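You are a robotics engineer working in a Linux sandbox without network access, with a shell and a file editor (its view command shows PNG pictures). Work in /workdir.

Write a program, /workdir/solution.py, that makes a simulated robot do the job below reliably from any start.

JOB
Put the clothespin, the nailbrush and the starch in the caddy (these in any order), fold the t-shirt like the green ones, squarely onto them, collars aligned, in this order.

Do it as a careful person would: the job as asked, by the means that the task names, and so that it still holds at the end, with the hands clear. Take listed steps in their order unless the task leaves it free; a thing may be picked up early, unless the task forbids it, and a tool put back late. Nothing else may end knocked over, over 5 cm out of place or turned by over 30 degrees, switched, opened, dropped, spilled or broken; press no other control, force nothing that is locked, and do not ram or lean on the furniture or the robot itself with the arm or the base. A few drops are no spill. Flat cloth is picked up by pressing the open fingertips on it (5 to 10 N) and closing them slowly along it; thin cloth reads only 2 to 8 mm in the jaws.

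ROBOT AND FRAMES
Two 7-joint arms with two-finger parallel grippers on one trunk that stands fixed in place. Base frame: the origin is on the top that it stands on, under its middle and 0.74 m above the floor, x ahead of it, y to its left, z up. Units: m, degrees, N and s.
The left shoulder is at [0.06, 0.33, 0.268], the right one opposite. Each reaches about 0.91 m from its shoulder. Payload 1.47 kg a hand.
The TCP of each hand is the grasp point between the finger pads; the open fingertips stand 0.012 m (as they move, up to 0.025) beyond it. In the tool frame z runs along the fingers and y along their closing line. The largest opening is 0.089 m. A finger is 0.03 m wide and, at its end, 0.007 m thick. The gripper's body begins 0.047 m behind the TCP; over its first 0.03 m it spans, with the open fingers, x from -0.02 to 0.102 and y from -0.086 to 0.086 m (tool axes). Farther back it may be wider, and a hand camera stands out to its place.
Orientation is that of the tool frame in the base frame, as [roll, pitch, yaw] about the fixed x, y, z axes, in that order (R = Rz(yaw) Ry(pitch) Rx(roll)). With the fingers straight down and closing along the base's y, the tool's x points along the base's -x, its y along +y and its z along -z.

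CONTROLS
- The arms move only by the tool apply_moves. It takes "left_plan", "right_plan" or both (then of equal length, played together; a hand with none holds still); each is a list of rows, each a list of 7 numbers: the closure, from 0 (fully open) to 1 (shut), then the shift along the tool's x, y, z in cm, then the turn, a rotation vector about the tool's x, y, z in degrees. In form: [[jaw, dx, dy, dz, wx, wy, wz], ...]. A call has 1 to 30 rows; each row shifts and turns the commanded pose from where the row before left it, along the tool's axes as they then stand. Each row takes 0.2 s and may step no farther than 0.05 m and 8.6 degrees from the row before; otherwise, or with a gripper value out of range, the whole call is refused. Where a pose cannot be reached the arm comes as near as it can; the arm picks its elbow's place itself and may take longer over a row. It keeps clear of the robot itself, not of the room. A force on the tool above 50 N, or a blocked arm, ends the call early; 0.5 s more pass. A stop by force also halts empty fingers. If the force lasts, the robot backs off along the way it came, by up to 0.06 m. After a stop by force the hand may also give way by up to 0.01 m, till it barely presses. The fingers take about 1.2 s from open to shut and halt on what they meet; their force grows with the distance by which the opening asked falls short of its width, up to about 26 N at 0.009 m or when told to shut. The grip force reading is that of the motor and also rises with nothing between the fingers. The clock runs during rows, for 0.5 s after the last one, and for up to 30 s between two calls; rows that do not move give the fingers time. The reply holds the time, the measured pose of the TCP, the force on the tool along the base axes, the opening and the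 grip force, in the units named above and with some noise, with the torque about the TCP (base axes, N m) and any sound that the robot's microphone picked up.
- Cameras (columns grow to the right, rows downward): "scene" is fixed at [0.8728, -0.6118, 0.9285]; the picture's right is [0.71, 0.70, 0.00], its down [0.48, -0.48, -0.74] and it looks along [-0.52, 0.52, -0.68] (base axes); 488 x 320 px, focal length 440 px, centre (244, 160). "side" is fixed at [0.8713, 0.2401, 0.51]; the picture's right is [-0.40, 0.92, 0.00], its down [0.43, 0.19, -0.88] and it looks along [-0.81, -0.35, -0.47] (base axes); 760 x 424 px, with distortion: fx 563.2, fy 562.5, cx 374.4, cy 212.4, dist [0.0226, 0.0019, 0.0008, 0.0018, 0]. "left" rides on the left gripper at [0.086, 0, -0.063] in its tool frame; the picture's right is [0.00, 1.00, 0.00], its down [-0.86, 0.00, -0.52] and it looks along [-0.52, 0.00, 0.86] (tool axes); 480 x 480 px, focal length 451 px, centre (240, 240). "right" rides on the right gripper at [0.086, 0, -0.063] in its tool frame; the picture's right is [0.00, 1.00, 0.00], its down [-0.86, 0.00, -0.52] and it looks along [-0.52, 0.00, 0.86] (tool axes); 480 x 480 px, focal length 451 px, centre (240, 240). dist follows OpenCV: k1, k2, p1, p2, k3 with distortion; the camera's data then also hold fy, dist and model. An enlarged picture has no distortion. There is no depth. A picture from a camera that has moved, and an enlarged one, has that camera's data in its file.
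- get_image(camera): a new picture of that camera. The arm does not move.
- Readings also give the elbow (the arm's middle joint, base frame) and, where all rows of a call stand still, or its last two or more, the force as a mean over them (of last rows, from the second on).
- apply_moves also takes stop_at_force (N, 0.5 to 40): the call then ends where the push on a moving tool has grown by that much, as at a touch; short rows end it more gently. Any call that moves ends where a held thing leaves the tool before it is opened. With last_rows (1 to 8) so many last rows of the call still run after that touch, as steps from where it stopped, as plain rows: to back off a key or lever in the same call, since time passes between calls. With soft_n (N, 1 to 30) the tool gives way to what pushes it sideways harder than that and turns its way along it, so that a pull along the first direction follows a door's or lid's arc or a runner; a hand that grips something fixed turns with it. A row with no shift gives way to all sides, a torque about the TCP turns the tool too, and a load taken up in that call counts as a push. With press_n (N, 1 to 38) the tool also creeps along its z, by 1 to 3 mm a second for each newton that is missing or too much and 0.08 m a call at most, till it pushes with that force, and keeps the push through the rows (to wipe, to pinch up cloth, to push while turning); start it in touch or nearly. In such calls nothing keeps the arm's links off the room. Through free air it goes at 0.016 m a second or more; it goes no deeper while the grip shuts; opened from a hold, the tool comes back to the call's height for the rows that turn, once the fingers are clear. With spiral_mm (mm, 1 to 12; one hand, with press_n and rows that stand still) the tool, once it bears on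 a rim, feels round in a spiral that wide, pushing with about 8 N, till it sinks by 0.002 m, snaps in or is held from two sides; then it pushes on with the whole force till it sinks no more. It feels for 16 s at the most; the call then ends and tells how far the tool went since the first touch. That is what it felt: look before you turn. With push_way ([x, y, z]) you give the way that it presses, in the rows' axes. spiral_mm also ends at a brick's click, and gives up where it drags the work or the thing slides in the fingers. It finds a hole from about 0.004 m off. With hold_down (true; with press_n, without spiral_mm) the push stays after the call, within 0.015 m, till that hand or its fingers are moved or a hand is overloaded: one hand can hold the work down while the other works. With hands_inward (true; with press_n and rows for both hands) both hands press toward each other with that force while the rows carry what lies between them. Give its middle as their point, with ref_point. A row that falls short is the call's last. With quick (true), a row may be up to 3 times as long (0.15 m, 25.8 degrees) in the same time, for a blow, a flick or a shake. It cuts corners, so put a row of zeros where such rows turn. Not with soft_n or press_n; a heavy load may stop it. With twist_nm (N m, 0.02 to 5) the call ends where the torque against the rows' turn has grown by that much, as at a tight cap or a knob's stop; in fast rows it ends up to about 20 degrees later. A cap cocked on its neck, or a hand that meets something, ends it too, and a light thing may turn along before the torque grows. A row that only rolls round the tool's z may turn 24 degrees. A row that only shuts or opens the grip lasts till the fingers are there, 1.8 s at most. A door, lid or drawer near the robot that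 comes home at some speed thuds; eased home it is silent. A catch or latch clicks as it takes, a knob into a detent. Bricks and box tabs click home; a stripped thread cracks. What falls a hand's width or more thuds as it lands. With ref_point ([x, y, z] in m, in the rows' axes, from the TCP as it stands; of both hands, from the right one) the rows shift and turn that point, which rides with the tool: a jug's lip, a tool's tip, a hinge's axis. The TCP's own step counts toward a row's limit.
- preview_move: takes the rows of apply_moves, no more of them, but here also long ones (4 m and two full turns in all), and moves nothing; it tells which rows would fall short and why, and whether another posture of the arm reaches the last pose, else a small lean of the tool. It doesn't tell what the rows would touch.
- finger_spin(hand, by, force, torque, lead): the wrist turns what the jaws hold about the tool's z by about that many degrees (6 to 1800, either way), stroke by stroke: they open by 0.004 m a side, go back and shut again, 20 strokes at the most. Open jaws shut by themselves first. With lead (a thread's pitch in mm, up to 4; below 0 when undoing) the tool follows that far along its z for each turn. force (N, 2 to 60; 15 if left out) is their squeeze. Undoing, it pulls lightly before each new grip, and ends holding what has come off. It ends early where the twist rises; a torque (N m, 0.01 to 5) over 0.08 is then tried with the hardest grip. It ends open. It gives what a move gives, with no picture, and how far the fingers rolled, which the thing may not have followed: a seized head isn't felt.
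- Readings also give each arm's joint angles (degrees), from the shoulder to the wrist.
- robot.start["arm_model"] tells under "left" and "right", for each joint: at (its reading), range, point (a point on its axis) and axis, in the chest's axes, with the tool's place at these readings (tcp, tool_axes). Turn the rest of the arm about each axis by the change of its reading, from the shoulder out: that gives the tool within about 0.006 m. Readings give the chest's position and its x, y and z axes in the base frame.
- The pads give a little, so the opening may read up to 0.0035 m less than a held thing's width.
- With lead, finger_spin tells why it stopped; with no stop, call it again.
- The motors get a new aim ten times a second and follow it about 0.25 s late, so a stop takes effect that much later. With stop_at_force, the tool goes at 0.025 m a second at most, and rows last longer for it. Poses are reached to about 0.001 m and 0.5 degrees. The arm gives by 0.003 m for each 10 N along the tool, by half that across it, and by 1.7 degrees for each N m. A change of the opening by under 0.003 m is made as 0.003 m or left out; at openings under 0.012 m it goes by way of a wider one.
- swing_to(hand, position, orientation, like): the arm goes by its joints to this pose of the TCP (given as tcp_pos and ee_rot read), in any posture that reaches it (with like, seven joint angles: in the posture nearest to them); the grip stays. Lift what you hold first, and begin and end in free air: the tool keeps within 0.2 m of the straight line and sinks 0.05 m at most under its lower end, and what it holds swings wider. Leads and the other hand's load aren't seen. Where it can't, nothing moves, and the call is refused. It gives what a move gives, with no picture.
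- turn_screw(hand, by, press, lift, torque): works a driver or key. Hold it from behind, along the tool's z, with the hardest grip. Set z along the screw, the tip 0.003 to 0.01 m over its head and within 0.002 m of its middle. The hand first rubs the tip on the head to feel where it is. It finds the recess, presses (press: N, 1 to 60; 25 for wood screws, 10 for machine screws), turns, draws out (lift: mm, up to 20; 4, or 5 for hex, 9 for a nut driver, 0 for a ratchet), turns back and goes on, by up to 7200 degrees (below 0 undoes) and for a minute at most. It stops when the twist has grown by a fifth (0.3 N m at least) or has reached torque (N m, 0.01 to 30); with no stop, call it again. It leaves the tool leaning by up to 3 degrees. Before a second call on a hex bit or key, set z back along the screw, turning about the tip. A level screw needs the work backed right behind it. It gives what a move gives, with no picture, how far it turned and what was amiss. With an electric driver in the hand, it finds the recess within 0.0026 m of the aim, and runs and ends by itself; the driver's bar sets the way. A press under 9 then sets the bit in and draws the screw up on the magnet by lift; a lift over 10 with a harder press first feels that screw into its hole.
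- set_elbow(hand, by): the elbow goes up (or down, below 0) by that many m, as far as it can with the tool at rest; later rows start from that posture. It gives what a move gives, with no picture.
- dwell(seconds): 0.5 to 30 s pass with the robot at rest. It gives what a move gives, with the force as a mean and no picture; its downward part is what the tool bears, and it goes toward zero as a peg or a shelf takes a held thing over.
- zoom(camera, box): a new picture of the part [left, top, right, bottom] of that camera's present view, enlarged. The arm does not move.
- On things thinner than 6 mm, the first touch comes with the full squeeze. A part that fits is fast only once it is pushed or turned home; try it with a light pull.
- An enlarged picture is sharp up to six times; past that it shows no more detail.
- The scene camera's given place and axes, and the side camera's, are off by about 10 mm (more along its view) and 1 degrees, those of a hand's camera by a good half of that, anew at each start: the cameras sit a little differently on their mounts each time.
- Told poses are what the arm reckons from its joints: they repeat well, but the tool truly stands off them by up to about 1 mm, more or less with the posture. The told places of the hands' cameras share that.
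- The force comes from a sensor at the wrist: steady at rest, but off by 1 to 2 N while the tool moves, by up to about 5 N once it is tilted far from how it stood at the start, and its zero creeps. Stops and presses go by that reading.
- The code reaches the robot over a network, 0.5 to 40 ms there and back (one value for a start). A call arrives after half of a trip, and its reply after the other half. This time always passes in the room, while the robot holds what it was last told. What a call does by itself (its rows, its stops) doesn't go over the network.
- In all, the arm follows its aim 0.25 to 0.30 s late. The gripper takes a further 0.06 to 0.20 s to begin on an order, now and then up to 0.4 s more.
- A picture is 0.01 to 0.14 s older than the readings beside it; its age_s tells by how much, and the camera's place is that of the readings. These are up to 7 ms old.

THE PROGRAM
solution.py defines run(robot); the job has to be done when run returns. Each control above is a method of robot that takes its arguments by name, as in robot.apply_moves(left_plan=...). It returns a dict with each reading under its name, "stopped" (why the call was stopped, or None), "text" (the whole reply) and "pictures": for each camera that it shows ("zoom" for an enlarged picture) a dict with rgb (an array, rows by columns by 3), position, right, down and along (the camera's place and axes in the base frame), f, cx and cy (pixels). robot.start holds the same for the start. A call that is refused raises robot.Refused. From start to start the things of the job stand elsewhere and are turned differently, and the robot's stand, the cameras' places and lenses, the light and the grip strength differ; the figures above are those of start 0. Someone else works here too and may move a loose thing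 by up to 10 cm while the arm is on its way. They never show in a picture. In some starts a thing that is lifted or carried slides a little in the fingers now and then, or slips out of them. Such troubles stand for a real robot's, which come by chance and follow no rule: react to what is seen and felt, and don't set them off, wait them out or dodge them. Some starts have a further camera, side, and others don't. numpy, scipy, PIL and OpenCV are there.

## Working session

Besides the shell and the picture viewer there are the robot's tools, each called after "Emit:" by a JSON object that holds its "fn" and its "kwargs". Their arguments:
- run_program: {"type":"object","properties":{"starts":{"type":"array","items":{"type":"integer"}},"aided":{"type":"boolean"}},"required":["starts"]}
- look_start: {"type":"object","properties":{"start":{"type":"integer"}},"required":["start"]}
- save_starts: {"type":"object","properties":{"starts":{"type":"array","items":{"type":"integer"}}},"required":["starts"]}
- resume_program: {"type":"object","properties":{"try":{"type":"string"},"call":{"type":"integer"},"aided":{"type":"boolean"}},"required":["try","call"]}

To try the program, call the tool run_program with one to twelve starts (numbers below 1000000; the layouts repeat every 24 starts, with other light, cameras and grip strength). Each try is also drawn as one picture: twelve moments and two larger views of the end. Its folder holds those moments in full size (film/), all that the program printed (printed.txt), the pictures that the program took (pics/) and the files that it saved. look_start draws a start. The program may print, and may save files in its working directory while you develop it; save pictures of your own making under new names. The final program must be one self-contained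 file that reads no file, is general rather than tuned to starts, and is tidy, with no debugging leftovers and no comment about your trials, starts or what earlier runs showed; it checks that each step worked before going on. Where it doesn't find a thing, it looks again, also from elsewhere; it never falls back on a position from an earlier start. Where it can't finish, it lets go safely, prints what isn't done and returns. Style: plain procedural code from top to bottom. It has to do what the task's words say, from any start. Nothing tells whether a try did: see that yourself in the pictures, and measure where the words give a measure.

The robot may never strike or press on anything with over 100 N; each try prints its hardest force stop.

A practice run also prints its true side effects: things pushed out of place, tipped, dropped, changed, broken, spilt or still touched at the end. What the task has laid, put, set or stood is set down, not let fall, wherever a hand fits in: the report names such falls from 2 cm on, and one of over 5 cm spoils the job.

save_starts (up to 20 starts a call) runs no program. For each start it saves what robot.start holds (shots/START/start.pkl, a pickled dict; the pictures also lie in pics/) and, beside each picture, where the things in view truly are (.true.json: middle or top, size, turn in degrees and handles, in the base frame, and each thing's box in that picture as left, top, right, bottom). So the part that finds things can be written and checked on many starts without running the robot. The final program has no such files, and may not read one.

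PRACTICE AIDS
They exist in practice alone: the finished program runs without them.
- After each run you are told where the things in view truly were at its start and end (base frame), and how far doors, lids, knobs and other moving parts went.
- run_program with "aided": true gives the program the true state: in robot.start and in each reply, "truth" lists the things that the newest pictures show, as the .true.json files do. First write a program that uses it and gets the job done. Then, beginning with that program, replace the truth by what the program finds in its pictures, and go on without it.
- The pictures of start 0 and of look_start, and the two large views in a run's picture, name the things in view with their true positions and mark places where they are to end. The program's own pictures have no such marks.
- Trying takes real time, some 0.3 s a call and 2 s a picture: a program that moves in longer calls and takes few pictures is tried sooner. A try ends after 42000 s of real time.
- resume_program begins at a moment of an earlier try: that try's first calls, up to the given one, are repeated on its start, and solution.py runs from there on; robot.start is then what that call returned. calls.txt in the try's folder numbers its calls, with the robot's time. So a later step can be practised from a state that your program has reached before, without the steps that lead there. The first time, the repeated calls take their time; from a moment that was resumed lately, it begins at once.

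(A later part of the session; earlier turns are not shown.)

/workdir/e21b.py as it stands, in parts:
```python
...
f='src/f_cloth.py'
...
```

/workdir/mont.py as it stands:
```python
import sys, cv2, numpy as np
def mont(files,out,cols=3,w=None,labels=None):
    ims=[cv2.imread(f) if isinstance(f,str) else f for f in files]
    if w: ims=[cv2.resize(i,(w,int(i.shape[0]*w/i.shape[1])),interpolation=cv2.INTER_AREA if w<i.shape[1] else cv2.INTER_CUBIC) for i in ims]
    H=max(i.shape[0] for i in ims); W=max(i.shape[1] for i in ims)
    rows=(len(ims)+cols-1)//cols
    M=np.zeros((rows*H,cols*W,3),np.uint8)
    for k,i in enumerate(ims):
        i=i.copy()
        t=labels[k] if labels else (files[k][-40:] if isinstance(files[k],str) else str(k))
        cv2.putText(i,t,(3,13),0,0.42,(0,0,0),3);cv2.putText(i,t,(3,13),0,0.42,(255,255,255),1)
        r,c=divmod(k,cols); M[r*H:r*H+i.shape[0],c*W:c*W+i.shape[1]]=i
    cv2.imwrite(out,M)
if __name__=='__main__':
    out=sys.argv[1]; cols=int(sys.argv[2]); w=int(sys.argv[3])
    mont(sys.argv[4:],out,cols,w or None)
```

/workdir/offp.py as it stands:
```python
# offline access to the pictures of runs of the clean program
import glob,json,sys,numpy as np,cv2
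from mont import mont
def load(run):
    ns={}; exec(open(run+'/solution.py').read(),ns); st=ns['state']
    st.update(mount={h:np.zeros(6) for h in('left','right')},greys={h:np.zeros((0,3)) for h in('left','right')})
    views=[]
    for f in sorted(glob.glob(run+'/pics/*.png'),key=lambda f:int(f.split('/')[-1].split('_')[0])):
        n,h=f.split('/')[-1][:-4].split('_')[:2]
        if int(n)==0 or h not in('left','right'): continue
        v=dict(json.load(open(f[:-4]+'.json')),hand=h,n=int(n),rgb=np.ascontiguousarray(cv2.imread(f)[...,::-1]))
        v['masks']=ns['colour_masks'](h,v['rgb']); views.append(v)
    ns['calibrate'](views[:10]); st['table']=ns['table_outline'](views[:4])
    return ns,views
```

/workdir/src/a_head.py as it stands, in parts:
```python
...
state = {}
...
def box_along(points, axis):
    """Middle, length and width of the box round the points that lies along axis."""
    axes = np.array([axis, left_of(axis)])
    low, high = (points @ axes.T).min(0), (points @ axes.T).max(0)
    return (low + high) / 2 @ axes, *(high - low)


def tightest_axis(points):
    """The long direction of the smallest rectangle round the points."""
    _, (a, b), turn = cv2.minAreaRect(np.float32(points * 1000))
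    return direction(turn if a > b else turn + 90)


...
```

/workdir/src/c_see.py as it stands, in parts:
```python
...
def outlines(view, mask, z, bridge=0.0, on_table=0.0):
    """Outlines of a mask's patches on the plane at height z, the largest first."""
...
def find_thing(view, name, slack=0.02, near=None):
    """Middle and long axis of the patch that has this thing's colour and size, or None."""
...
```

Emit:
{"fn": "run_program", "kwargs": {"starts": [852,853,854,855,856,857,858,859,860,861,862,863]}}

```text
start 852: the program ran to its end; ended at 448 s after 263 calls; force stops 0; side effects: none; picture: runs/023_start852/film.png
truly, at the start (base frame, m): clothespin middle [0.377, -0.276, 0.008], turned -8.0 degrees; line caddy top [0.235, -0.235, 0.004], turned 90.0 degrees; nailbrush middle [0.384, -0.117, 0.012], turned 10.0 degrees; starch middle [0.486, -0.223, 0.013], turned 167.0 degrees; yellow t-shirt middle [0.241, 0.054, 0.024], its own corners (two of the hem, then the upper outer ends) [[0.253, 0.026, 0.001], [0.262, 0.05, 0.001], [0.21, 0.099, 0.001], [0.324, 0.052, 0.007]], the middle of its top edge [0.181, 0.045, 0.01], 23% lying open; caddy middle [0.235, -0.235, 0.021], turned 90.0 degrees
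truly, at the end (base frame, m): clothespin middle [0.213, -0.209, 0.012], turned 1.0 degrees; line caddy top [0.235, -0.234, 0.004], turned 90.0 degrees; nailbrush middle [0.209, -0.263, 0.016], turned 2.0 degrees; starch middle [0.283, -0.236, 0.017], turned 89.0 degrees; yellow t-shirt middle [0.245, 0.528, 0.054], its own corners (two of the hem, then the upper outer ends) [[0.166, 0.482, 0.048], [0.158, 0.571, 0.046], [0.201, 0.481, 0.06], [0.212, 0.564, 0.051]], the middle of its top edge [0.12, 0.524, 0.043], 29% lying open; folded green t-shirt middle [0.231, 0.529, 0.031], turned 91.0 degrees; folded green t-shirt middle [0.222, 0.534, 0.01], turned 91.0 degrees; caddy middle [0.235, -0.234, 0.021], turned 90.0 degrees

start 853: the program ran to its end; ended at 375 s after 225 calls; force stops 0; side effects: none; picture: runs/023_start853/film.png
truly, at the start (base frame, m): clothespin middle [0.432, -0.167, 0.008], turned 69.0 degrees; line caddy top [0.235, -0.135, 0.004], turned 90.0 degrees; nailbrush middle [0.368, -0.114, 0.012], turned 81.0 degrees; starch middle [0.485, 0.067, 0.013], turned 160.0 degrees; yellow t-shirt middle [0.247, 0.237, 0.024], its own corners (two of the hem, then the upper outer ends) [[0.244, 0.207, 0.001], [0.263, 0.224, 0.001], [0.242, 0.291, 0.001], [0.318, 0.195, 0.007]], the middle of its top edge [0.19, 0.257, 0.01], 23% lying open; caddy middle [0.235, -0.135, 0.021], turned 90.0 degrees
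truly, at the end (base frame, m): clothespin middle [0.215, -0.106, 0.012], turned 0.0 degrees; line caddy top [0.236, -0.135, 0.004], turned 90.0 degrees; nailbrush middle [0.209, -0.16, 0.016], turned -1.0 degrees; starch middle [0.281, -0.135, 0.017], turned 90.0 degrees; yellow t-shirt middle [0.311, 0.598, 0.057], its own corners (two of the hem, then the upper outer ends) [[0.247, 0.555, 0.043], [0.235, 0.652, 0.053], [0.25, 0.568, 0.06], [0.257, 0.602, 0.055]], the middle of its top edge [0.19, 0.564, 0.043], 29% lying open; folded green t-shirt middle [0.298, 0.6, 0.031], turned 104.0 degrees; folded green t-shirt middle [0.296, 0.598, 0.01], turned 102.0 degrees; caddy middle [0.236, -0.135, 0.021], turned 90.0 degrees

start 854: the program ran to its end; ended at 423 s after 246 calls; force stops 0; side effects: none; picture: runs/023_start854/film.png
truly, at the start (base frame, m): clothespin middle [0.392, -0.18, 0.008], turned -85.0 degrees; line caddy top [0.235, -0.135, 0.004], turned 90.0 degrees; nailbrush middle [0.436, -0.021, 0.012], turned -72.0 degrees; starch middle [0.379, -0.288, 0.013], turned 110.0 degrees; yellow t-shirt middle [0.261, 0.244, 0.024], its own corners (two of the hem, then the upper outer ends) [[0.256, 0.214, 0.001], [0.276, 0.23, 0.001], [0.258, 0.299, 0.001], [0.329, 0.199, 0.007]], the middle of its top edge [0.205, 0.267, 0.01], 23% lying open; caddy middle [0.235, -0.135, 0.021], turned 90.0 degrees
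truly, at the end (base frame, m): clothespin middle [0.212, -0.107, 0.012], turned 180.0 degrees; line caddy top [0.235, -0.134, 0.004], turned 89.0 degrees; nailbrush middle [0.208, -0.161, 0.016], turned 180.0 degrees; starch middle [0.284, -0.137, 0.017], turned 88.0 degrees; yellow t-shirt middle [0.203, 0.567, 0.057], its own corners (two of the hem, then the upper outer ends) [[0.129, 0.552, 0.046], [0.155, 0.607, 0.048], [0.137, 0.58, 0.051], [0.184, 0.611, 0.065]], the middle of its top edge [0.086, 0.598, 0.041], 29% lying open; folded green t-shirt middle [0.198, 0.567, 0.031], turned 76.0 degrees; folded green t-shirt middle [0.195, 0.578, 0.01], turned 76.0 degrees; caddy middle [0.235, -0.134, 0.021], turned 89.0 degrees

start 855: the program ran to its end; ended at 394 s after 244 calls; force stops 0; side effects: none; picture: runs/023_start855/film.png
truly, at the start (base frame, m): clothespin middle [0.442, -0.28, 0.008], turned -170.0 degrees; line caddy top [0.348, -0.127, 0.004], turned -47.0 degrees; nailbrush middle [0.528, -0.104, 0.012], turned 101.0 degrees; starch middle [0.54, -0.282, 0.013], turned -92.0 degrees; yellow t-shirt middle [0.301, 0.176, 0.024], its own corners (two of the hem, then the upper outer ends) [[0.31, 0.147, 0.001], [0.321, 0.17, 0.001], [0.275, 0.224, 0.001], [0.383, 0.165, 0.007]], the middle of its top edge [0.241, 0.173, 0.01], 23% lying open; caddy middle [0.348, -0.127, 0.021], turned -47.0 degrees
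truly, at the end (base frame, m): clothespin middle [0.314, -0.119, 0.012], turned -137.0 degrees; line caddy top [0.348, -0.126, 0.004], turned -47.0 degrees; nailbrush middle [0.349, -0.162, 0.016], turned 45.0 degrees; starch middle [0.384, -0.092, 0.017], turned -47.0 degrees; yellow t-shirt middle [0.425, 0.516, 0.055], its own corners (two of the hem, then the upper outer ends) [[0.352, 0.473, 0.045], [0.364, 0.553, 0.055], [0.353, 0.496, 0.058], [0.371, 0.47, 0.059]], the middle of its top edge [0.301, 0.503, 0.039], 29% lying open; folded green t-shirt middle [0.418, 0.518, 0.031], turned 94.0 degrees; folded green t-shirt middle [0.415, 0.52, 0.01], turned 92.0 degrees; caddy middle [0.348, -0.126, 0.021], turned -47.0 degrees

start 856: the program ran to its end; ended at 413 s after 246 calls; force stops 0; side effects: none; picture: runs/023_start856/film.png
truly, at the start (base frame, m): clothespin middle [0.255, -0.331, 0.008], turned -47.0 degrees; line caddy top [0.185, -0.185, 0.004], turned 90.0 degrees; nailbrush middle [0.321, -0.07, 0.012], turned -39.0 degrees; starch middle [0.351, -0.18, 0.013], turned 78.0 degrees; yellow t-shirt middle [0.19, 0.16, 0.024], its own corners (two of the hem, then the upper outer ends) [[0.199, 0.131, 0.001], [0.21, 0.154, 0.001], [0.164, 0.208, 0.001], [0.272, 0.149, 0.007]], the middle of its top edge [0.13, 0.157, 0.01], 24% lying open
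truly, at the end (base frame, m): clothespin middle [0.158, -0.177, 0.012], turned 0.0 degrees; line caddy top [0.185, -0.186, 0.004], turned 89.0 degrees; nailbrush middle [0.163, -0.213, 0.016], turned 2.0 degrees; starch middle [0.232, -0.193, 0.017], turned 87.0 degrees; yellow t-shirt middle [0.305, 0.59, 0.056], its own corners (two of the hem, then the upper outer ends) [[0.258, 0.529, 0.047], [0.224, 0.587, 0.046], [0.266, 0.583, 0.067], [0.254, 0.603, 0.053]], the middle of its top edge [0.194, 0.531, 0.043], 29% lying open; folded green t-shirt middle [0.293, 0.587, 0.031], turned 115.0 degrees; folded green t-shirt middle [0.291, 0.592, 0.01], turned 112.0 degrees; caddy middle [0.185, -0.186, 0.021], turned 89.0 degrees

start 857: the program ran to its end; ended at 416 s after 264 calls; force stops 0; side effects: none; picture: runs/023_start857/film.png
truly, at the start (base frame, m): clothespin middle [0.479, -0.255, 0.008], turned 22.0 degrees; line caddy top [0.294, -0.116, 0.004], turned -150.0 degrees; nailbrush middle [0.424, -0.15, 0.012], turned 96.0 degrees; starch middle [0.485, -0.034, 0.013], turned -36.0 degrees; yellow t-shirt middle [0.306, 0.257, 0.024], its own corners (two of the hem, then the upper outer ends) [[0.307, 0.226, 0.001], [0.323, 0.245, 0.001], [0.293, 0.31, 0.001], [0.381, 0.224, 0.007]], the middle of its top edge [0.246, 0.269, 0.01], 24% lying open; caddy middle [0.294, -0.116, 0.021], turned -150.0 degrees
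truly, at the end (base frame, m): clothespin middle [0.274, -0.147, 0.012], turned 119.0 degrees; line caddy top [0.293, -0.116, 0.004], turned -151.0 degrees; nailbrush middle [0.325, -0.122, 0.016], turned 119.0 degrees; starch middle [0.268, -0.072, 0.017], turned 29.0 degrees; yellow t-shirt middle [0.257, 0.539, 0.056], its own corners (two of the hem, then the upper outer ends) [[0.17, 0.513, 0.058], [0.213, 0.6, 0.048], [0.189, 0.54, 0.068], [0.235, 0.597, 0.066]], the middle of its top edge [0.144, 0.595, 0.042], 29% lying open; folded green t-shirt middle [0.245, 0.538, 0.031], turned 67.0 degrees; folded green t-shirt middle [0.243, 0.541, 0.01], turned 65.0 degrees; caddy middle [0.293, -0.116, 0.021], turned -151.0 degrees

start 858: the program ran to its end; ended at 458 s after 268 calls; force stops 0; side effects: none; picture: runs/023_start858/film.png
truly, at the start (base frame, m): clothespin middle [0.357, -0.03, 0.008], turned -8.0 degrees; line caddy top [0.268, -0.185, 0.004], turned -162.0 degrees; nailbrush middle [0.429, -0.243, 0.012], turned 13.0 degrees; starch middle [0.467, 0.08, 0.013], turned -60.0 degrees; yellow t-shirt middle [0.331, 0.271, 0.024], its own corners (two of the hem, then the upper outer ends) [[0.349, 0.246, 0.001], [0.352, 0.271, 0.001], [0.292, 0.308, 0.001], [0.413, 0.286, 0.007]], the middle of its top edge [0.275, 0.248, 0.01], 23% lying open; caddy middle [0.268, -0.185, 0.021], turned -162.0 degrees
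truly, at the end (base frame, m): clothespin middle [0.247, -0.215, 0.012], turned 109.0 degrees; line caddy top [0.268, -0.184, 0.004], turned -161.0 degrees; nailbrush middle [0.301, -0.199, 0.016], turned 109.0 degrees; starch middle [0.253, -0.14, 0.017], turned 19.0 degrees; yellow t-shirt middle [0.292, 0.469, 0.056], its own corners (two of the hem, then the upper outer ends) [[0.218, 0.458, 0.051], [0.257, 0.543, 0.063], [0.231, 0.446, 0.058], [0.24, 0.512, 0.062]], the middle of its top edge [0.177, 0.514, 0.044], 29% lying open; folded green t-shirt middle [0.285, 0.475, 0.031], turned 73.0 degrees; folded green t-shirt middle [0.281, 0.484, 0.01], turned 72.0 degrees; caddy middle [0.268, -0.184, 0.021], turned -161.0 degrees

start 859: the program ran to its end; ended at 122 s after 105 calls; force stops 0; side effects: line starch on the floor; line starch was dropped, not set down; picture: runs/023_start859/film.png
truly, at the start (base frame, m): clothespin middle [0.428, 0.079, 0.008], turned 162.0 degrees; line caddy top [0.332, -0.141, 0.004], turned 135.0 degrees; nailbrush middle [0.485, -0.053, 0.012], turned 167.0 degrees; starch middle [0.559, -0.137, 0.013], turned 135.0 degrees; yellow t-shirt middle [0.098, 0.135, 0.024], its own corners (two of the hem, then the upper outer ends) [[0.119, 0.112, 0.001], [0.118, 0.138, 0.001], [0.053, 0.166, 0.001], [0.176, 0.161, 0.007]], the middle of its top edge [0.045, 0.104, 0.01], 24% lying open; caddy middle [0.332, -0.141, 0.021], turned 135.0 degrees
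truly, at the end (base frame, m): clothespin middle [0.296, -0.137, 0.012], turned -135.0 degrees; line caddy top [0.332, -0.141, 0.004], turned 135.0 degrees; nailbrush middle [0.33, -0.18, 0.016], turned -135.0 degrees; starch middle [0.552, -0.676, -0.727], turned 130.0 degrees; yellow t-shirt middle [0.098, 0.135, 0.024], its own corners (two of the hem, then the upper outer ends) [[0.119, 0.112, 0.001], [0.118, 0.138, 0.001], [0.053, 0.166, 0.001], [0.176, 0.161, 0.007]], the middle of its top edge [0.045, 0.104, 0.01], 24% lying open; caddy middle [0.332, -0.141, 0.021], turned 135.0 degrees
Not done: the t-shirt does not lie neatly on the pile in its place, since there is no way to push the pile.

start 860: the program ran to its end; ended at 525 s after 297 calls; force stops 0; side effects: none; picture: runs/023_start860/film.png
truly, at the start (base frame, m): clothespin middle [0.528, -0.174, 0.008], turned 64.0 degrees; line caddy top [0.285, -0.185, 0.004], turned 90.0 degrees; nailbrush middle [0.475, -0.047, 0.012], turned 86.0 degrees; starch middle [0.421, -0.247, 0.013], turned 115.0 degrees; yellow t-shirt middle [0.396, 0.157, 0.024], its own corners (two of the hem, then the upper outer ends) [[0.397, 0.126, 0.001], [0.413, 0.145, 0.001], [0.384, 0.21, 0.001], [0.471, 0.124, 0.007]], the middle of its top edge [0.337, 0.17, 0.01], 23% lying open; caddy middle [0.285, -0.185, 0.021], turned 90.0 degrees
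truly, at the end (base frame, m): clothespin middle [0.263, -0.156, 0.012], turned -2.0 degrees; line caddy top [0.285, -0.187, 0.004], turned 90.0 degrees; nailbrush middle [0.255, -0.209, 0.016], turned -1.0 degrees; starch middle [0.333, -0.186, 0.017], turned 90.0 degrees; yellow t-shirt middle [0.401, 0.595, 0.057], its own corners (two of the hem, then the upper outer ends) [[0.32, 0.576, 0.045], [0.38, 0.671, 0.059], [0.356, 0.606, 0.068], [0.381, 0.638, 0.049]], the middle of its top edge [0.283, 0.635, 0.043], 30% lying open; folded green t-shirt middle [0.39, 0.596, 0.031], turned 66.0 degrees; folded green t-shirt middle [0.388, 0.599, 0.01], turned 64.0 degrees; caddy middle [0.285, -0.187, 0.021], turned 90.0 degrees

start 861: the program ran to its end; ended at 363 s after 227 calls; force stops 0; side effects: none; picture: runs/023_start861/film.png
truly, at the start (base frame, m): clothespin middle [0.387, -0.293, 0.008], turned -160.0 degrees; line caddy top [0.361, -0.127, 0.004], turned -12.0 degrees; nailbrush middle [0.526, -0.088, 0.012], turned -139.0 degrees; starch middle [0.497, -0.277, 0.013], turned 78.0 degrees; yellow t-shirt middle [0.347, 0.133, 0.024], its own corners (two of the hem, then the upper outer ends) [[0.356, 0.104, 0.001], [0.367, 0.127, 0.001], [0.321, 0.181, 0.001], [0.429, 0.123, 0.007]], the middle of its top edge [0.287, 0.129, 0.01], 24% lying open; caddy middle [0.361, -0.127, 0.021], turned -12.0 degrees; folded green t-shirt middle [0.336, 0.432, 0.031], turned 107.0 degrees; folded green t-shirt middle [0.334, 0.436, 0.01], turned 104.0 degrees
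truly, at the end (base frame, m): clothespin middle [0.323, -0.143, 0.012], turned -102.0 degrees; line caddy top [0.36, -0.127, 0.004], turned -11.0 degrees; nailbrush middle [0.379, -0.157, 0.016], turned -102.0 degrees; starch middle [0.369, -0.08, 0.017], turned 169.0 degrees; yellow t-shirt middle [0.353, 0.429, 0.056], its own corners (two of the hem, then the upper outer ends) [[0.293, 0.363, 0.045], [0.279, 0.443, 0.053], [0.295, 0.399, 0.056], [0.296, 0.461, 0.055]], the middle of its top edge [0.234, 0.401, 0.043], 28% lying open; folded green t-shirt middle [0.345, 0.427, 0.031], turned 104.0 degrees; folded green t-shirt middle [0.343, 0.426, 0.01], turned 102.0 degrees; caddy middle [0.36, -0.127, 0.021], turned -11.0 degrees

start 862: the program ran to its end; ended at 378 s after 225 calls; force stops 0; side effects: none; picture: runs/023_start862/film.png
truly, at the start (base frame, m): clothespin middle [0.464, -0.041, 0.008], turned 76.0 degrees; line caddy top [0.235, -0.185, 0.004], turned 90.0 degrees; nailbrush middle [0.393, -0.077, 0.012], turned 104.0 degrees; starch middle [0.357, -0.236, 0.013], turned 89.0 degrees; yellow t-shirt middle [0.263, 0.177, 0.024], its own corners (two of the hem, then the upper outer ends) [[0.276, 0.15, 0.001], [0.283, 0.173, 0.001], [0.231, 0.222, 0.001], [0.345, 0.176, 0.007]], the middle of its top edge [0.203, 0.167, 0.01], 23% lying open; caddy middle [0.235, -0.185, 0.021], turned 90.0 degrees
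truly, at the end (base frame, m): clothespin middle [0.207, -0.157, 0.012], turned 0.0 degrees; line caddy top [0.233, -0.186, 0.004], turned 91.0 degrees; nailbrush middle [0.201, -0.211, 0.016], turned 1.0 degrees; starch middle [0.28, -0.185, 0.017], turned 90.0 degrees; yellow t-shirt middle [0.284, 0.511, 0.057], its own corners (two of the hem, then the upper outer ends) [[0.243, 0.424, 0.052], [0.217, 0.503, 0.055], [0.221, 0.462, 0.054], [0.224, 0.527, 0.063]], the middle of its top edge [0.168, 0.467, 0.043], 28% lying open; folded green t-shirt middle [0.268, 0.509, 0.031], turned 111.0 degrees; folded green t-shirt middle [0.267, 0.514, 0.01], turned 109.0 degrees; caddy middle [0.233, -0.186, 0.021], turned 91.0 degrees

start 863: the program ran to its end; ended at 473 s after 265 calls; force stops 0; side effects: none; picture: runs/023_start863/film.png
truly, at the start (base frame, m): clothespin middle [0.462, -0.244, 0.008], turned 84.0 degrees; line caddy top [0.235, -0.235, 0.004], turned 90.0 degrees; nailbrush middle [0.348, -0.101, 0.012], turned 86.0 degrees; starch middle [0.4, -0.344, 0.013], turned -110.0 degrees; yellow t-shirt middle [0.295, 0.146, 0.024], its own corners (two of the hem, then the upper outer ends) [[0.295, 0.115, 0.001], [0.312, 0.134, 0.001], [0.285, 0.199, 0.001], [0.37, 0.11, 0.007]], the middle of its top edge [0.237, 0.161, 0.01], 23% lying open; caddy middle [0.235, -0.235, 0.021], turned 90.0 degrees
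truly, at the end (base frame, m): clothespin middle [0.218, -0.209, 0.012], turned -1.0 degrees; line caddy top [0.235, -0.235, 0.004], turned 90.0 degrees; nailbrush middle [0.213, -0.264, 0.016], turned 1.0 degrees; starch middle [0.288, -0.237, 0.017], turned -90.0 degrees; yellow t-shirt middle [0.282, 0.489, 0.058], its own corners (two of the hem, then the upper outer ends) [[0.216, 0.456, 0.049], [0.215, 0.519, 0.044], [0.245, 0.473, 0.073], [0.234, 0.448, 0.059]], the middle of its top edge [0.156, 0.479, 0.041], 26% lying open; folded green t-shirt middle [0.272, 0.493, 0.031], turned 96.0 degrees; folded green t-shirt middle [0.265, 0.493, 0.01], turned 92.0 degrees; caddy middle [0.235, -0.235, 0.021], turned 90.0 degrees
```

```bash
cd /workdir && mkdir -p keep && for d in runs/023_*; do mkdir -p keep/$(basename $d); cp -r $d/pics $d/solution.py $d/calls.txt keep/$(basename $d)/; done; cp -r runs/023_start859/film keep/023_start859/; du -sh keep; ls runs/023_start859/pics/*.png | xargs -n1 basename | tr '\n' ' '; sed -n 55,105p runs/023_start859/calls.txt | tr '\n' ';'; python3 - <<'E'
import glob,cv2
from mont import mont
fs=sorted(glob.glob('runs/023_start859/pics/*right.png'))[-15:]
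mont([cv2.resize(cv2.imread(f),(360,360)) for f in fs],'view/a.png',5,None,[f.split('/')[-1] for f in fs])
E
```

```text
163M	keep
000_left.png 000_right.png 000_scene.png 000_side.png 002_left.png 003_right.png 005_left.png 006_right.png 009_left.png 010_right.png 012_left.png 013_right.png 015_left.png 016_right.png 019_left.png 022_left.png 025_left.png 027_left.png 031_right.png 033_right.png 035_right.png 037_right.png 039_right.png 042_right.png 057_right.png 059_right.png 061_right.png 063_right.png 078_right.png 081_right.png 083_right.png 085_right.png 088_right.png 090_right.png 092_right.png 095_right.png 097_right.png 112_right.png 114_right.png 116_right.png 119_right.png 55 58.5 s get_image;56 60.1 s apply_moves;57 62.1 s apply_moves;58 63.4 s apply_moves;59 64.5 s apply_moves;60 66.7 s apply_moves;61 67.7 s apply_moves;62 70.3 s apply_moves;63 72.1 s apply_moves;64 72.9 s apply_moves;65 74.8 s swing_to;66 76.2 s apply_moves;67 76.2 s get_image;68 77.9 s swing_to;69 77.9 s get_image;70 80.4 s swing_to;71 80.4 s get_image;72 82.5 s swing_to;73 82.5 s get_image;74 84.9 s swing_to;75 84.9 s get_image;76 87.4 s swing_to;77 87.4 s get_image;78 88.8 s swing_to;79 88.8 s get_image;80 90.3 s apply_moves;81 90.4 s get_image;82 92.0 s apply_moves;83 92.0 s get_image;84 93.0 s apply_moves;85 95.0 s apply_moves;86 97.1 s apply_moves;87 98.3 s apply_moves;88 100.2 s apply_moves;89 101.2 s apply_moves;90 103.8 s apply_moves;91 105.8 s apply_moves;92 106.6 s apply_moves;93 109.1 s swing_to;94 110.5 s apply_moves;95 110.5 s get_image;96 112.8 s swing_to;97 112.8 s get_image;98 114.1 s swing_to;99 114.2 s get_image;100 117.0 s swing_to;101 117.0 s get_image;102 117.9 s swing_to;103 119.7 s swing_to;104 120.4 s swing_to;105 122.0 s swing_to;
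```

View /workdir/view/a.png

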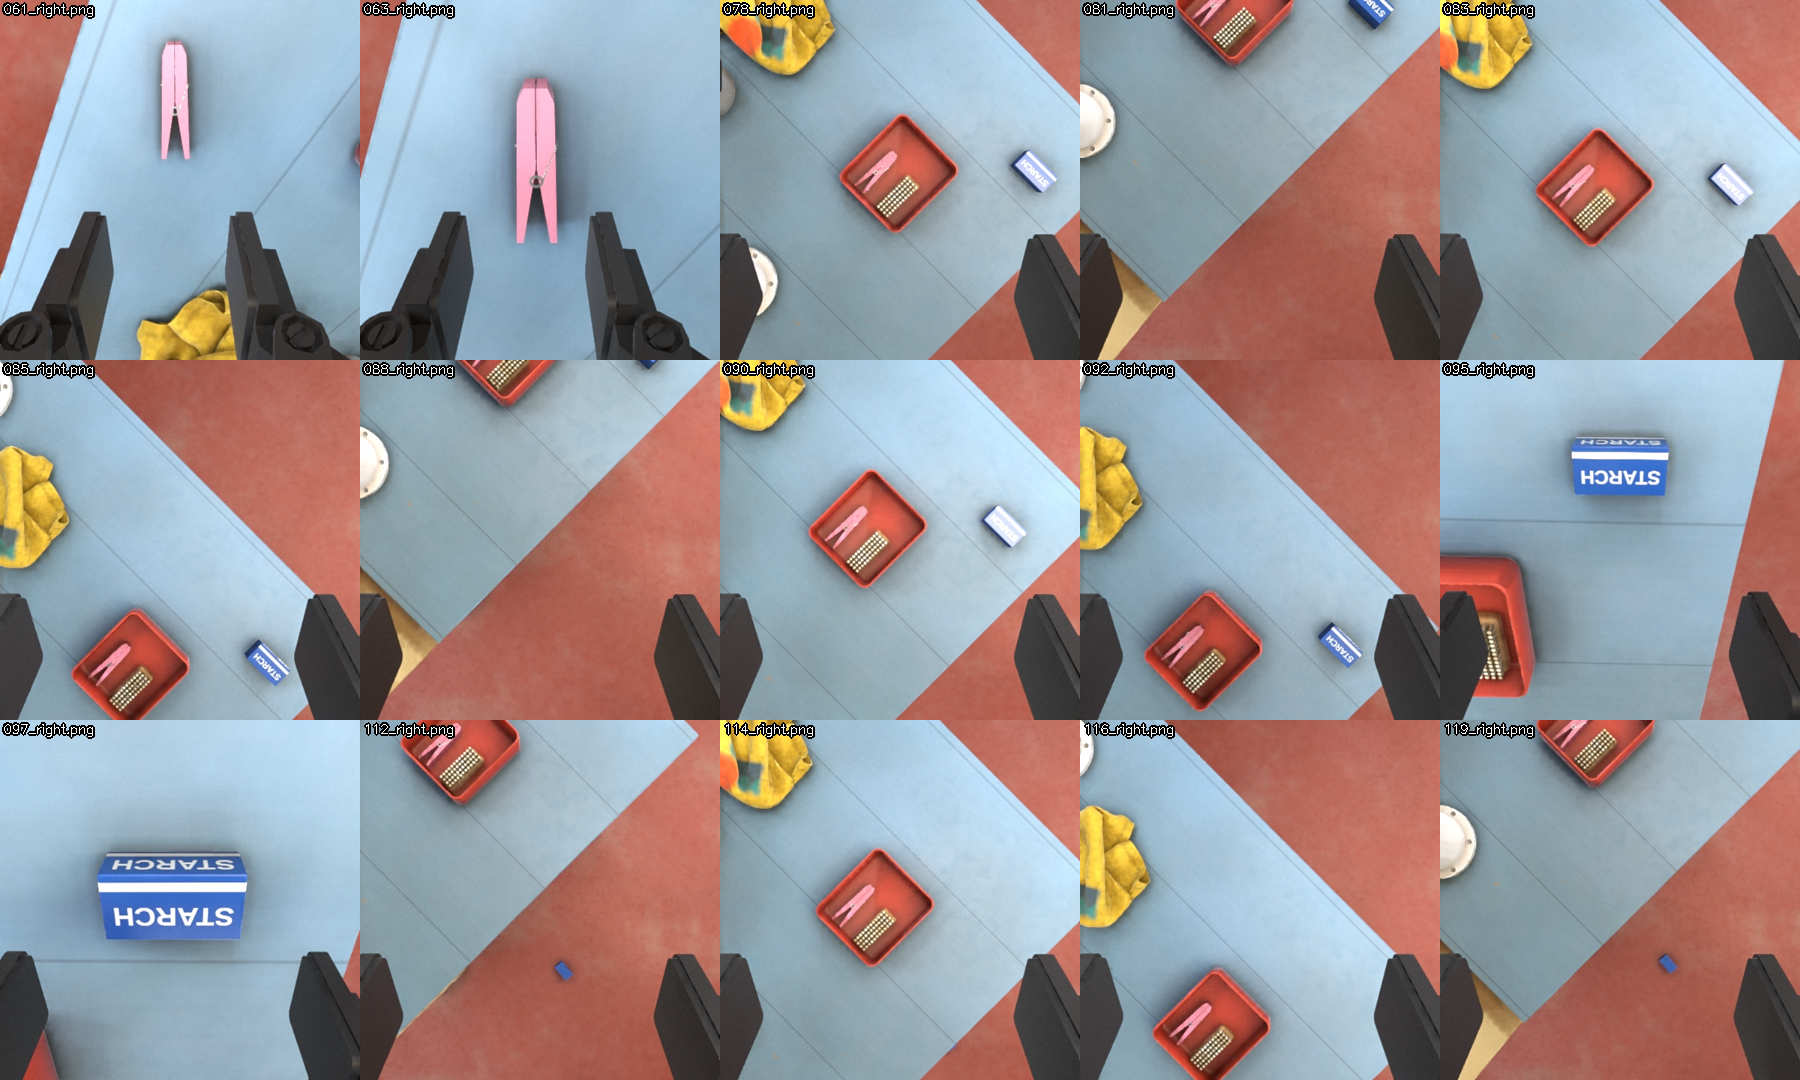

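View /workdir/runs/023_start859/film.png

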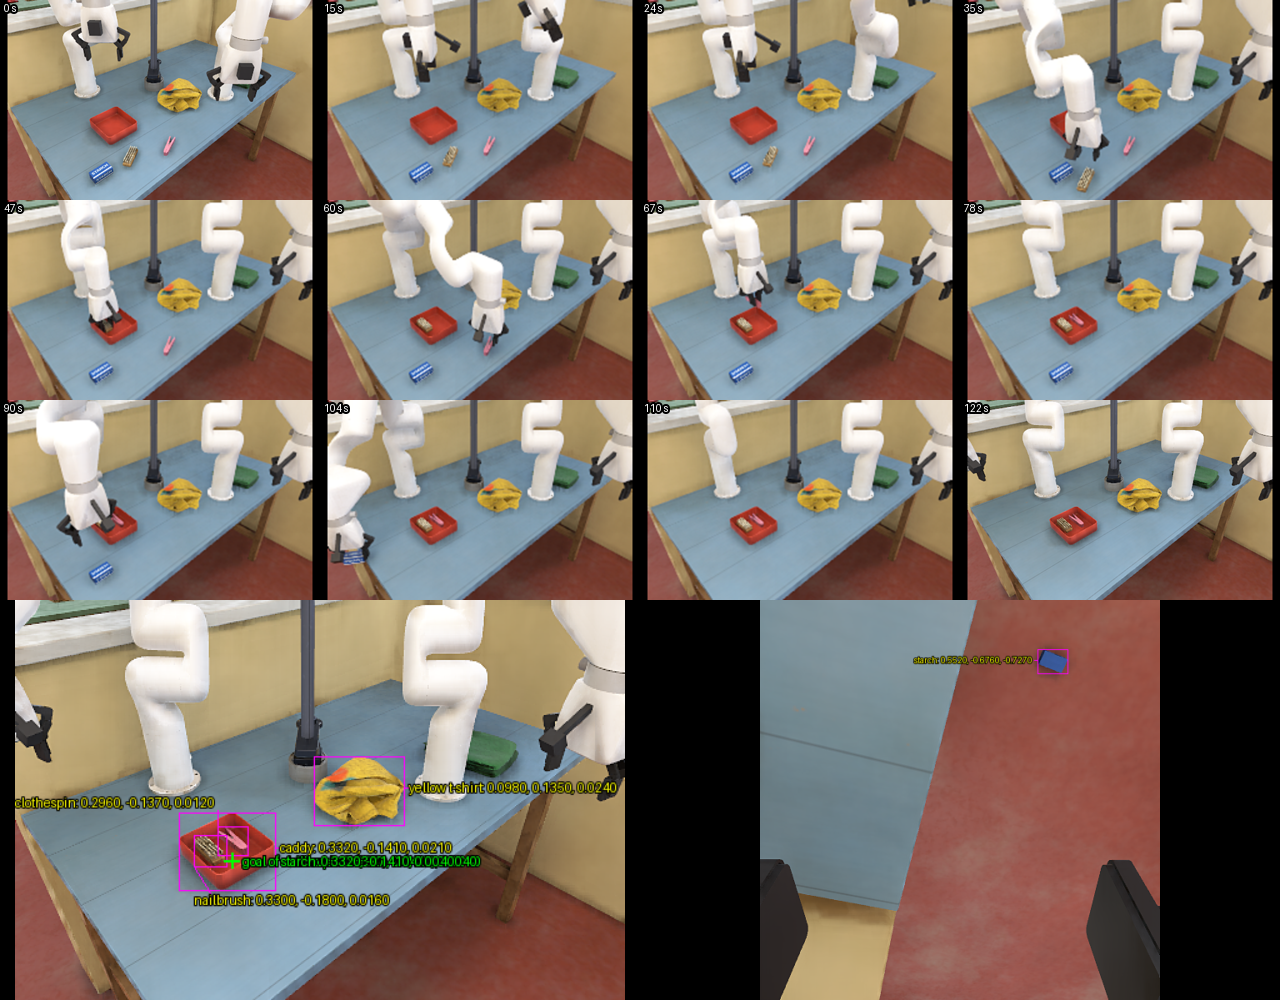

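```bash
cd /workdir && cat > t859.py <<'E'
from offp import *
ns,views=load('keep/023_start859'); globals().update(ns)
print(state['table'].round(2).tolist())
ims=[];N=[]
for v in views:
    if v['hand']=='right' and v['n']>=31 and v['position'][2]>.5:
        c=find_thing(v,'caddy'); s=find_thing(v,'starch',.016)
        print(v['n'],np.round(v['position'],2),'caddy',c and (c['middle'].round(3),round(c['misfit'],4)),'starch',s and (s['middle'].round(3),round(s['misfit'],4)),[(o.mean(0).round(2).tolist(),np.round(box_along(o,tightest_axis(o))[1:],3).tolist()) for o in outlines(v,v['masks']['caddy'],.042,.016,.3)][:3])
        if v['n'] in(78,83,88,90,112): 
            im=v['rgb'][...,::-1].copy(); ims.append(im); N.append(str(v['n'])); m=im//3; m[v['masks']['caddy']>0]=(0,0,255); m[v['masks']['starch']>0]=(255,100,0); m[v['masks']['table']>0]=(120,120,120); ims.append(m); N.append('')
mont([cv2.resize(i,(360,360)) for i in ims],'view/a.png',4,None,N)
E
python3 t859.py
```

```text
[[0.20999999344348907, -0.6299999952316284], [0.6899999976158142, -0.15000000596046448], [0.6899999976158142, -0.07000000029802322], [0.3799999952316284, 0.25], [0.07000000029802322, 0.5600000023841858], [0.03999999910593033, 0.25999999046325684], [0.029999999329447746, -0.15000000596046448], [0.07999999821186066, -0.5099999904632568]]
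31 [ 0.33 -0.14  0.58] caddy (array([ 0.331, -0.142]), np.float64(0.0025)) starch (array([ 0.557, -0.137]), np.float64(0.0059)) [([0.33, -0.14], [0.148, 0.133]), ([0.49, -0.39], [0.158, 0.13]), ([0.47, 0.13], [0.012, 0.011])]
33 [ 0.38 -0.15  0.58] caddy (array([ 0.332, -0.141]), np.float64(0.003)) starch (array([ 0.558, -0.136]), np.float64(0.0084)) [([0.33, -0.14], [0.148, 0.132]), ([0.51, -0.39], [0.214, 0.146]), ([0.5, 0.11], [0.066, 0.039])]
57 [ 0.33 -0.14  0.58] caddy (array([ 0.331, -0.141]), np.float64(0.0021)) starch (array([ 0.557, -0.136]), np.float64(0.0059)) [([0.33, -0.14], [0.149, 0.133]), ([0.48, -0.39], [0.153, 0.123]), ([0.5, 0.11], [0.08, 0.029])]
59 [ 0.38 -0.15  0.58] caddy (array([ 0.332, -0.141]), np.float64(0.0025)) starch (array([ 0.557, -0.136]), np.float64(0.0076)) [([0.33, -0.14], [0.148, 0.133]), ([0.51, -0.39], [0.215, 0.151]), ([0.52, 0.1], [0.092, 0.045])]
78 [ 0.33 -0.14  0.58] caddy (array([ 0.458, -0.388]), np.float64(0.0019)) starch (array([ 0.558, -0.136]), np.float64(0.0084)) [([0.33, -0.14], [0.148, 0.133]), ([0.48, -0.39], [0.152, 0.135]), ([0.5, 0.11], [0.077, 0.024])]
81 [ 0.37 -0.42  0.58] caddy None starch (array([ 0.559, -0.136]), np.float64(0.0154)) [([0.33, -0.17], [0.184, 0.1])]
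83 [ 0.37 -0.12  0.58] caddy (array([ 0.332, -0.141]), np.float64(0.0026)) starch (array([ 0.558, -0.136]), np.float64(0.0072)) [([0.33, -0.14], [0.147, 0.133]), ([0.51, -0.37], [0.175, 0.131]), ([0.5, 0.13], [0.119, 0.051])]
85 [0.41 0.08 0.58] caddy (array([ 0.333, -0.138]), np.float64(0.0031)) starch (array([ 0.557, -0.137]), np.float64(0.01)) [([0.33, -0.14], [0.153, 0.135]), ([0.45, 0.18], [0.031, 0.021])]
88 [ 0.38 -0.45  0.58] caddy None starch None []
90 [ 0.38 -0.15  0.58] caddy (array([ 0.332, -0.141]), np.float64(0.0031)) starch None [([0.33, -0.14], [0.147, 0.132]), ([0.51, -0.39], [0.215, 0.153]), ([0.52, 0.1], [0.092, 0.039])]
92 [0.42 0.05 0.58] caddy (array([ 0.335, -0.138]), np.float64(0.0021)) starch (array([ 0.557, -0.136]), np.float64(0.0094)) [([0.33, -0.14], [0.152, 0.133]), ([0.6, -0.24], [0.061, 0.03])]
112 [ 0.46 -0.39  0.58] caddy (array([ 0.336, -0.146]), np.float64(0.0096)) starch None [([0.34, -0.16], [0.15, 0.145]), ([0.65, -0.21], [0.029, 0.007])]
114 [ 0.37 -0.12  0.58] caddy (array([ 0.331, -0.141]), np.float64(0.0027)) starch None [([0.33, -0.14], [0.147, 0.133]), ([0.51, -0.37], [0.175, 0.131]), ([0.5, 0.13], [0.116, 0.051])]
116 [0.41 0.08 0.58] caddy (array([ 0.334, -0.139]), np.float64(0.0045)) starch None [([0.33, -0.14], [0.155, 0.135]), ([0.45, 0.18], [0.035, 0.019])]
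119 [ 0.37 -0.42  0.58] caddy None starch None [([0.33, -0.17], [0.184, 0.101])]
```

View /workdir/view/a.png

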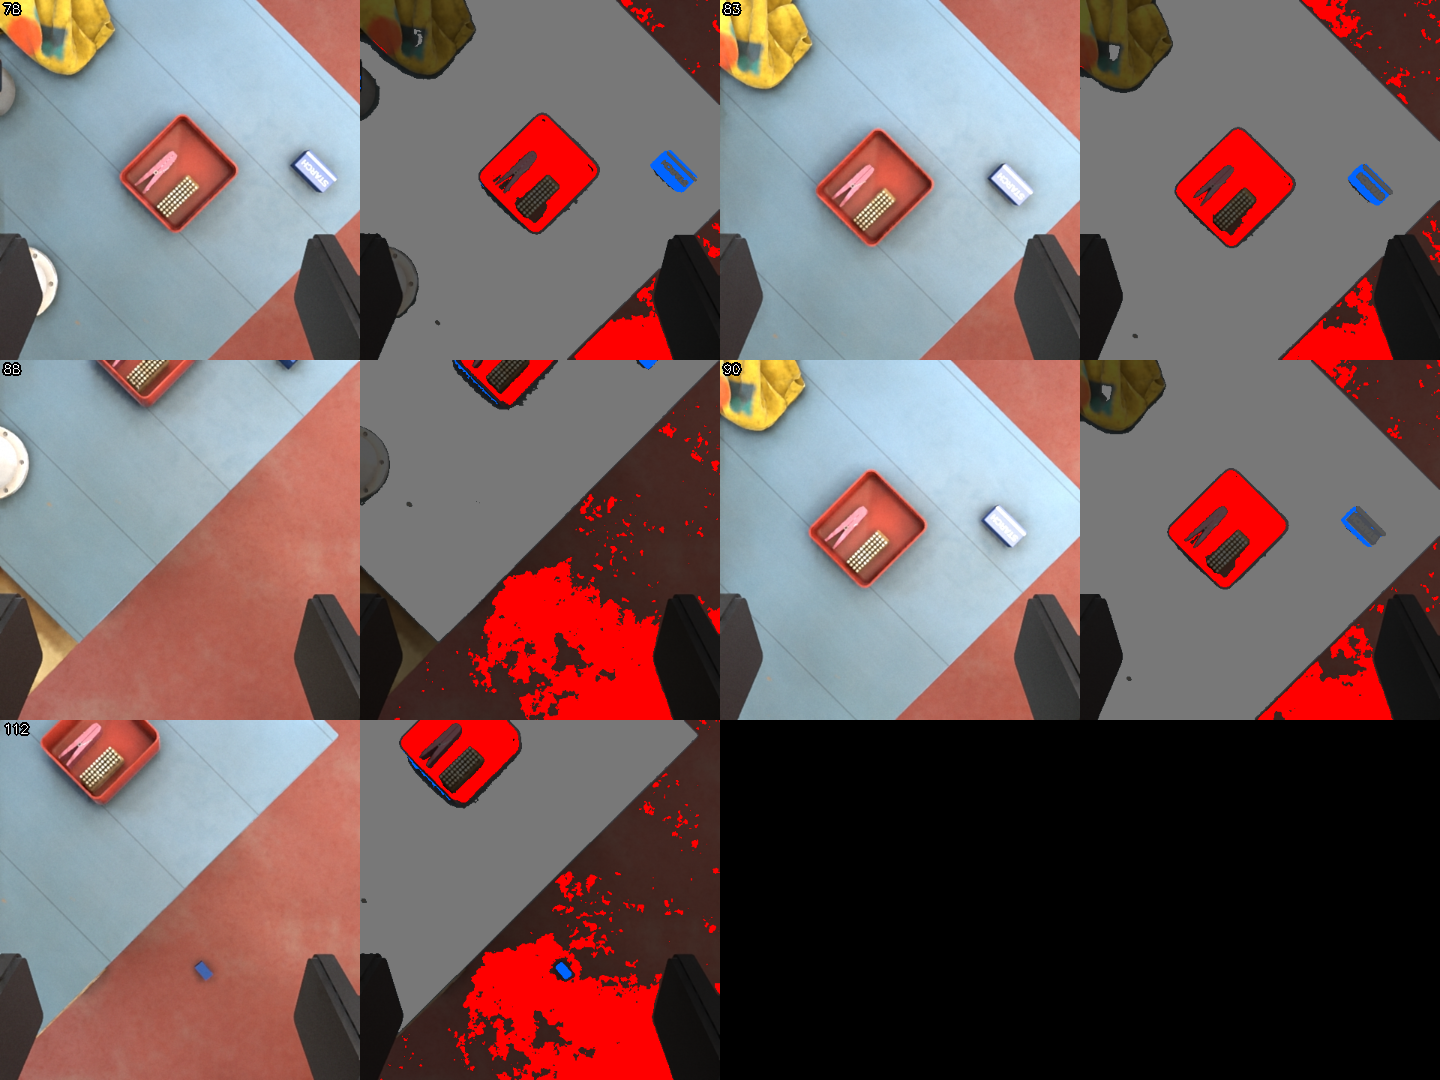

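```bash
cd /workdir && cat > tfin.py <<'E'
# tfin.py glob : last views of the pile (at the dock after the lay, and at home), with measures
from offp import *
ims=[];N=[];W=300
def plan(ns,v,fr,S=W/.3,z=.058):
    X,Y=np.meshgrid(np.arange(W),np.arange(W)); loc=np.column_stack([(.26-Y.ravel()/S),(.15-X.ravel()/S)]); P=np.column_stack([ns['placed'](fr,loc),np.full(len(loc),z)])
    pl,ax=ns['camera'](v); r=(P-pl)@ax; px=np.float32(r[:,:2]/r[:,2:]*v['f']+(v['cx']-.5,v['cy']-.5)).reshape(W,W,2)
    im=cv2.remap(np.ascontiguousarray(v['rgb'][...,::-1]),px,None,cv2.INTER_CUBIC)
    return im,lambda l:np.int32(np.column_stack([(.15-l[:,1])*S,(.26-l[:,0])*S]))
for run in sorted(glob.glob(sys.argv[1])):
    ns,views=load(run); st=ns['state']; g=ns
    L=[v for v in views[10:] if v['hand']=='left' and abs(v['position'][2]-.5)<.02]; rows=[]; pile=None
    for v in L:
        c=np.array(v['position'][:2]); so=g['shirt_outline'](v,.058,.045); cov=so is not None and g['depth_in'](so,c)>0.02
        if not cov:
            p=g['find_thing'](v,'pile',.035)
            if p:
                if pile is None: st['pile']=dict(p,frame=g['folded_frame'](p['outline']))
                else: ns['look_down']=lambda *a:v; g['follow_pile'](c,False)
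                pile=1; fresh=True
            continue
        if pile is None: continue
        ns['look_down']=lambda *a:v
        if not fresh: g['follow_pile'](c,True)
        fr=st['pile']['frame']; f=g['fault_on_pile'](); loc=g['in_frame'](fr,g['evenly'](so,.002)); F=g['FOLDED']
        b=np.array([F.min(0)-loc.min(0),loc.max(0)-F.max(0)])-(.005,.002); bs=loc[np.abs(loc[:,0]-.1)<.085,1]
        so_=max(s.max()-np.median(s) for s in(bs[bs>0],-bs[bs<0])); fill=g['area_of'](so)/np.prod(np.ptp(loc,axis=0))
        im,P=plan(ns,v,fr); cv2.polylines(im,[P(F)],True,(0,255,0),1)
        rows.append((fresh,im,f"{run[-3:]}/{v['n']} {'dock' if fresh else 'home'}",f"edges {np.abs(b).max():.3f} size {b.sum(0).round(3)} out {so_:.3f} fill {fill:.2f} {f}")); fresh=False
    for k,(fresh,im,n,t) in enumerate(rows):
        if fresh or k==len(rows)-1: ims.append(im); N.append(n); print(n,t)
mont(ims,'view/a.png',6,None,N)
E
python3 tfin.py 'keep/023_*'; grep -h "^inside" runs/0{13,16,18,19,21}_*/log.txt | python3 -c "
import sys,re,numpy as np
A=np.array([[float(x) for x in re.findall(r'\d+\.\d+|(?<=: )0',l)] for l in sys.stdin]); print(A.shape)
for k in range(3): print(np.histogram(A[:,k],[-1,.01,.05,.1,.15,.2,.3,.5,3])[0])"
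```

```text
852/271 dock edges 0.011 size [0.015 0.007] out 0.008 fill 0.86 None
852/293 home edges 0.006 size [0.012 0.008] out 0.007 fill 0.87 None
853/240 dock edges 0.009 size [0.01  0.013] out 0.010 fill 0.84 None
853/251 home edges 0.005 size [0.01 0.01] out 0.012 fill 0.86 None
854/251 dock edges 0.008 size [0.003 0.004] out 0.009 fill 0.89 None
854/273 home edges 0.003 size [0.004 0.004] out 0.007 fill 0.89 None
855/259 dock edges 0.008 size [ 0.008 -0.002] out 0.006 fill 0.89 None
855/270 home edges 0.004 size [ 0.008 -0.002] out 0.006 fill 0.89 None
856/263 dock edges 0.014 size [0.014 0.004] out 0.007 fill 0.86 None
856/274 home edges 0.004 size [0.007 0.003] out 0.005 fill 0.89 None
857/270 dock edges 0.010 size [0.012 0.006] out 0.009 fill 0.86 None
857/292 home edges 0.005 size [0.01  0.004] out 0.006 fill 0.88 None
858/275 dock edges 0.011 size [0.012 0.001] out 0.007 fill 0.87 None
858/297 home edges 0.006 size [0.011 0.001] out 0.008 fill 0.87 None
860/306 dock edges 0.011 size [0.008 0.011] out 0.006 fill 0.88 None
860/328 home edges 0.005 size [0.007 0.01 ] out 0.006 fill 0.89 None
861/241 dock edges 0.010 size [0.008 0.   ] out 0.007 fill 0.87 None
861/252 home edges 0.003 size [0.006 0.   ] out 0.006 fill 0.88 None
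862/239 dock edges 0.010 size [ 0.012 -0.004] out 0.008 fill 0.86 None
862/250 home edges 0.005 size [ 0.01  -0.004] out 0.009 fill 0.88 None
863/273 dock edges 0.010 size [ 0.006 -0.014] out 0.005 fill 0.89 None
863/295 home edges 0.007 size [ 0.007 -0.013] out 0.005 fill 0.89 None
(362, 3)
[ 66   0   0   0   0   0   1 295]
[130   0   0   0   0   0   2 230]
[193   0   0   0   0   0   0 169]
```

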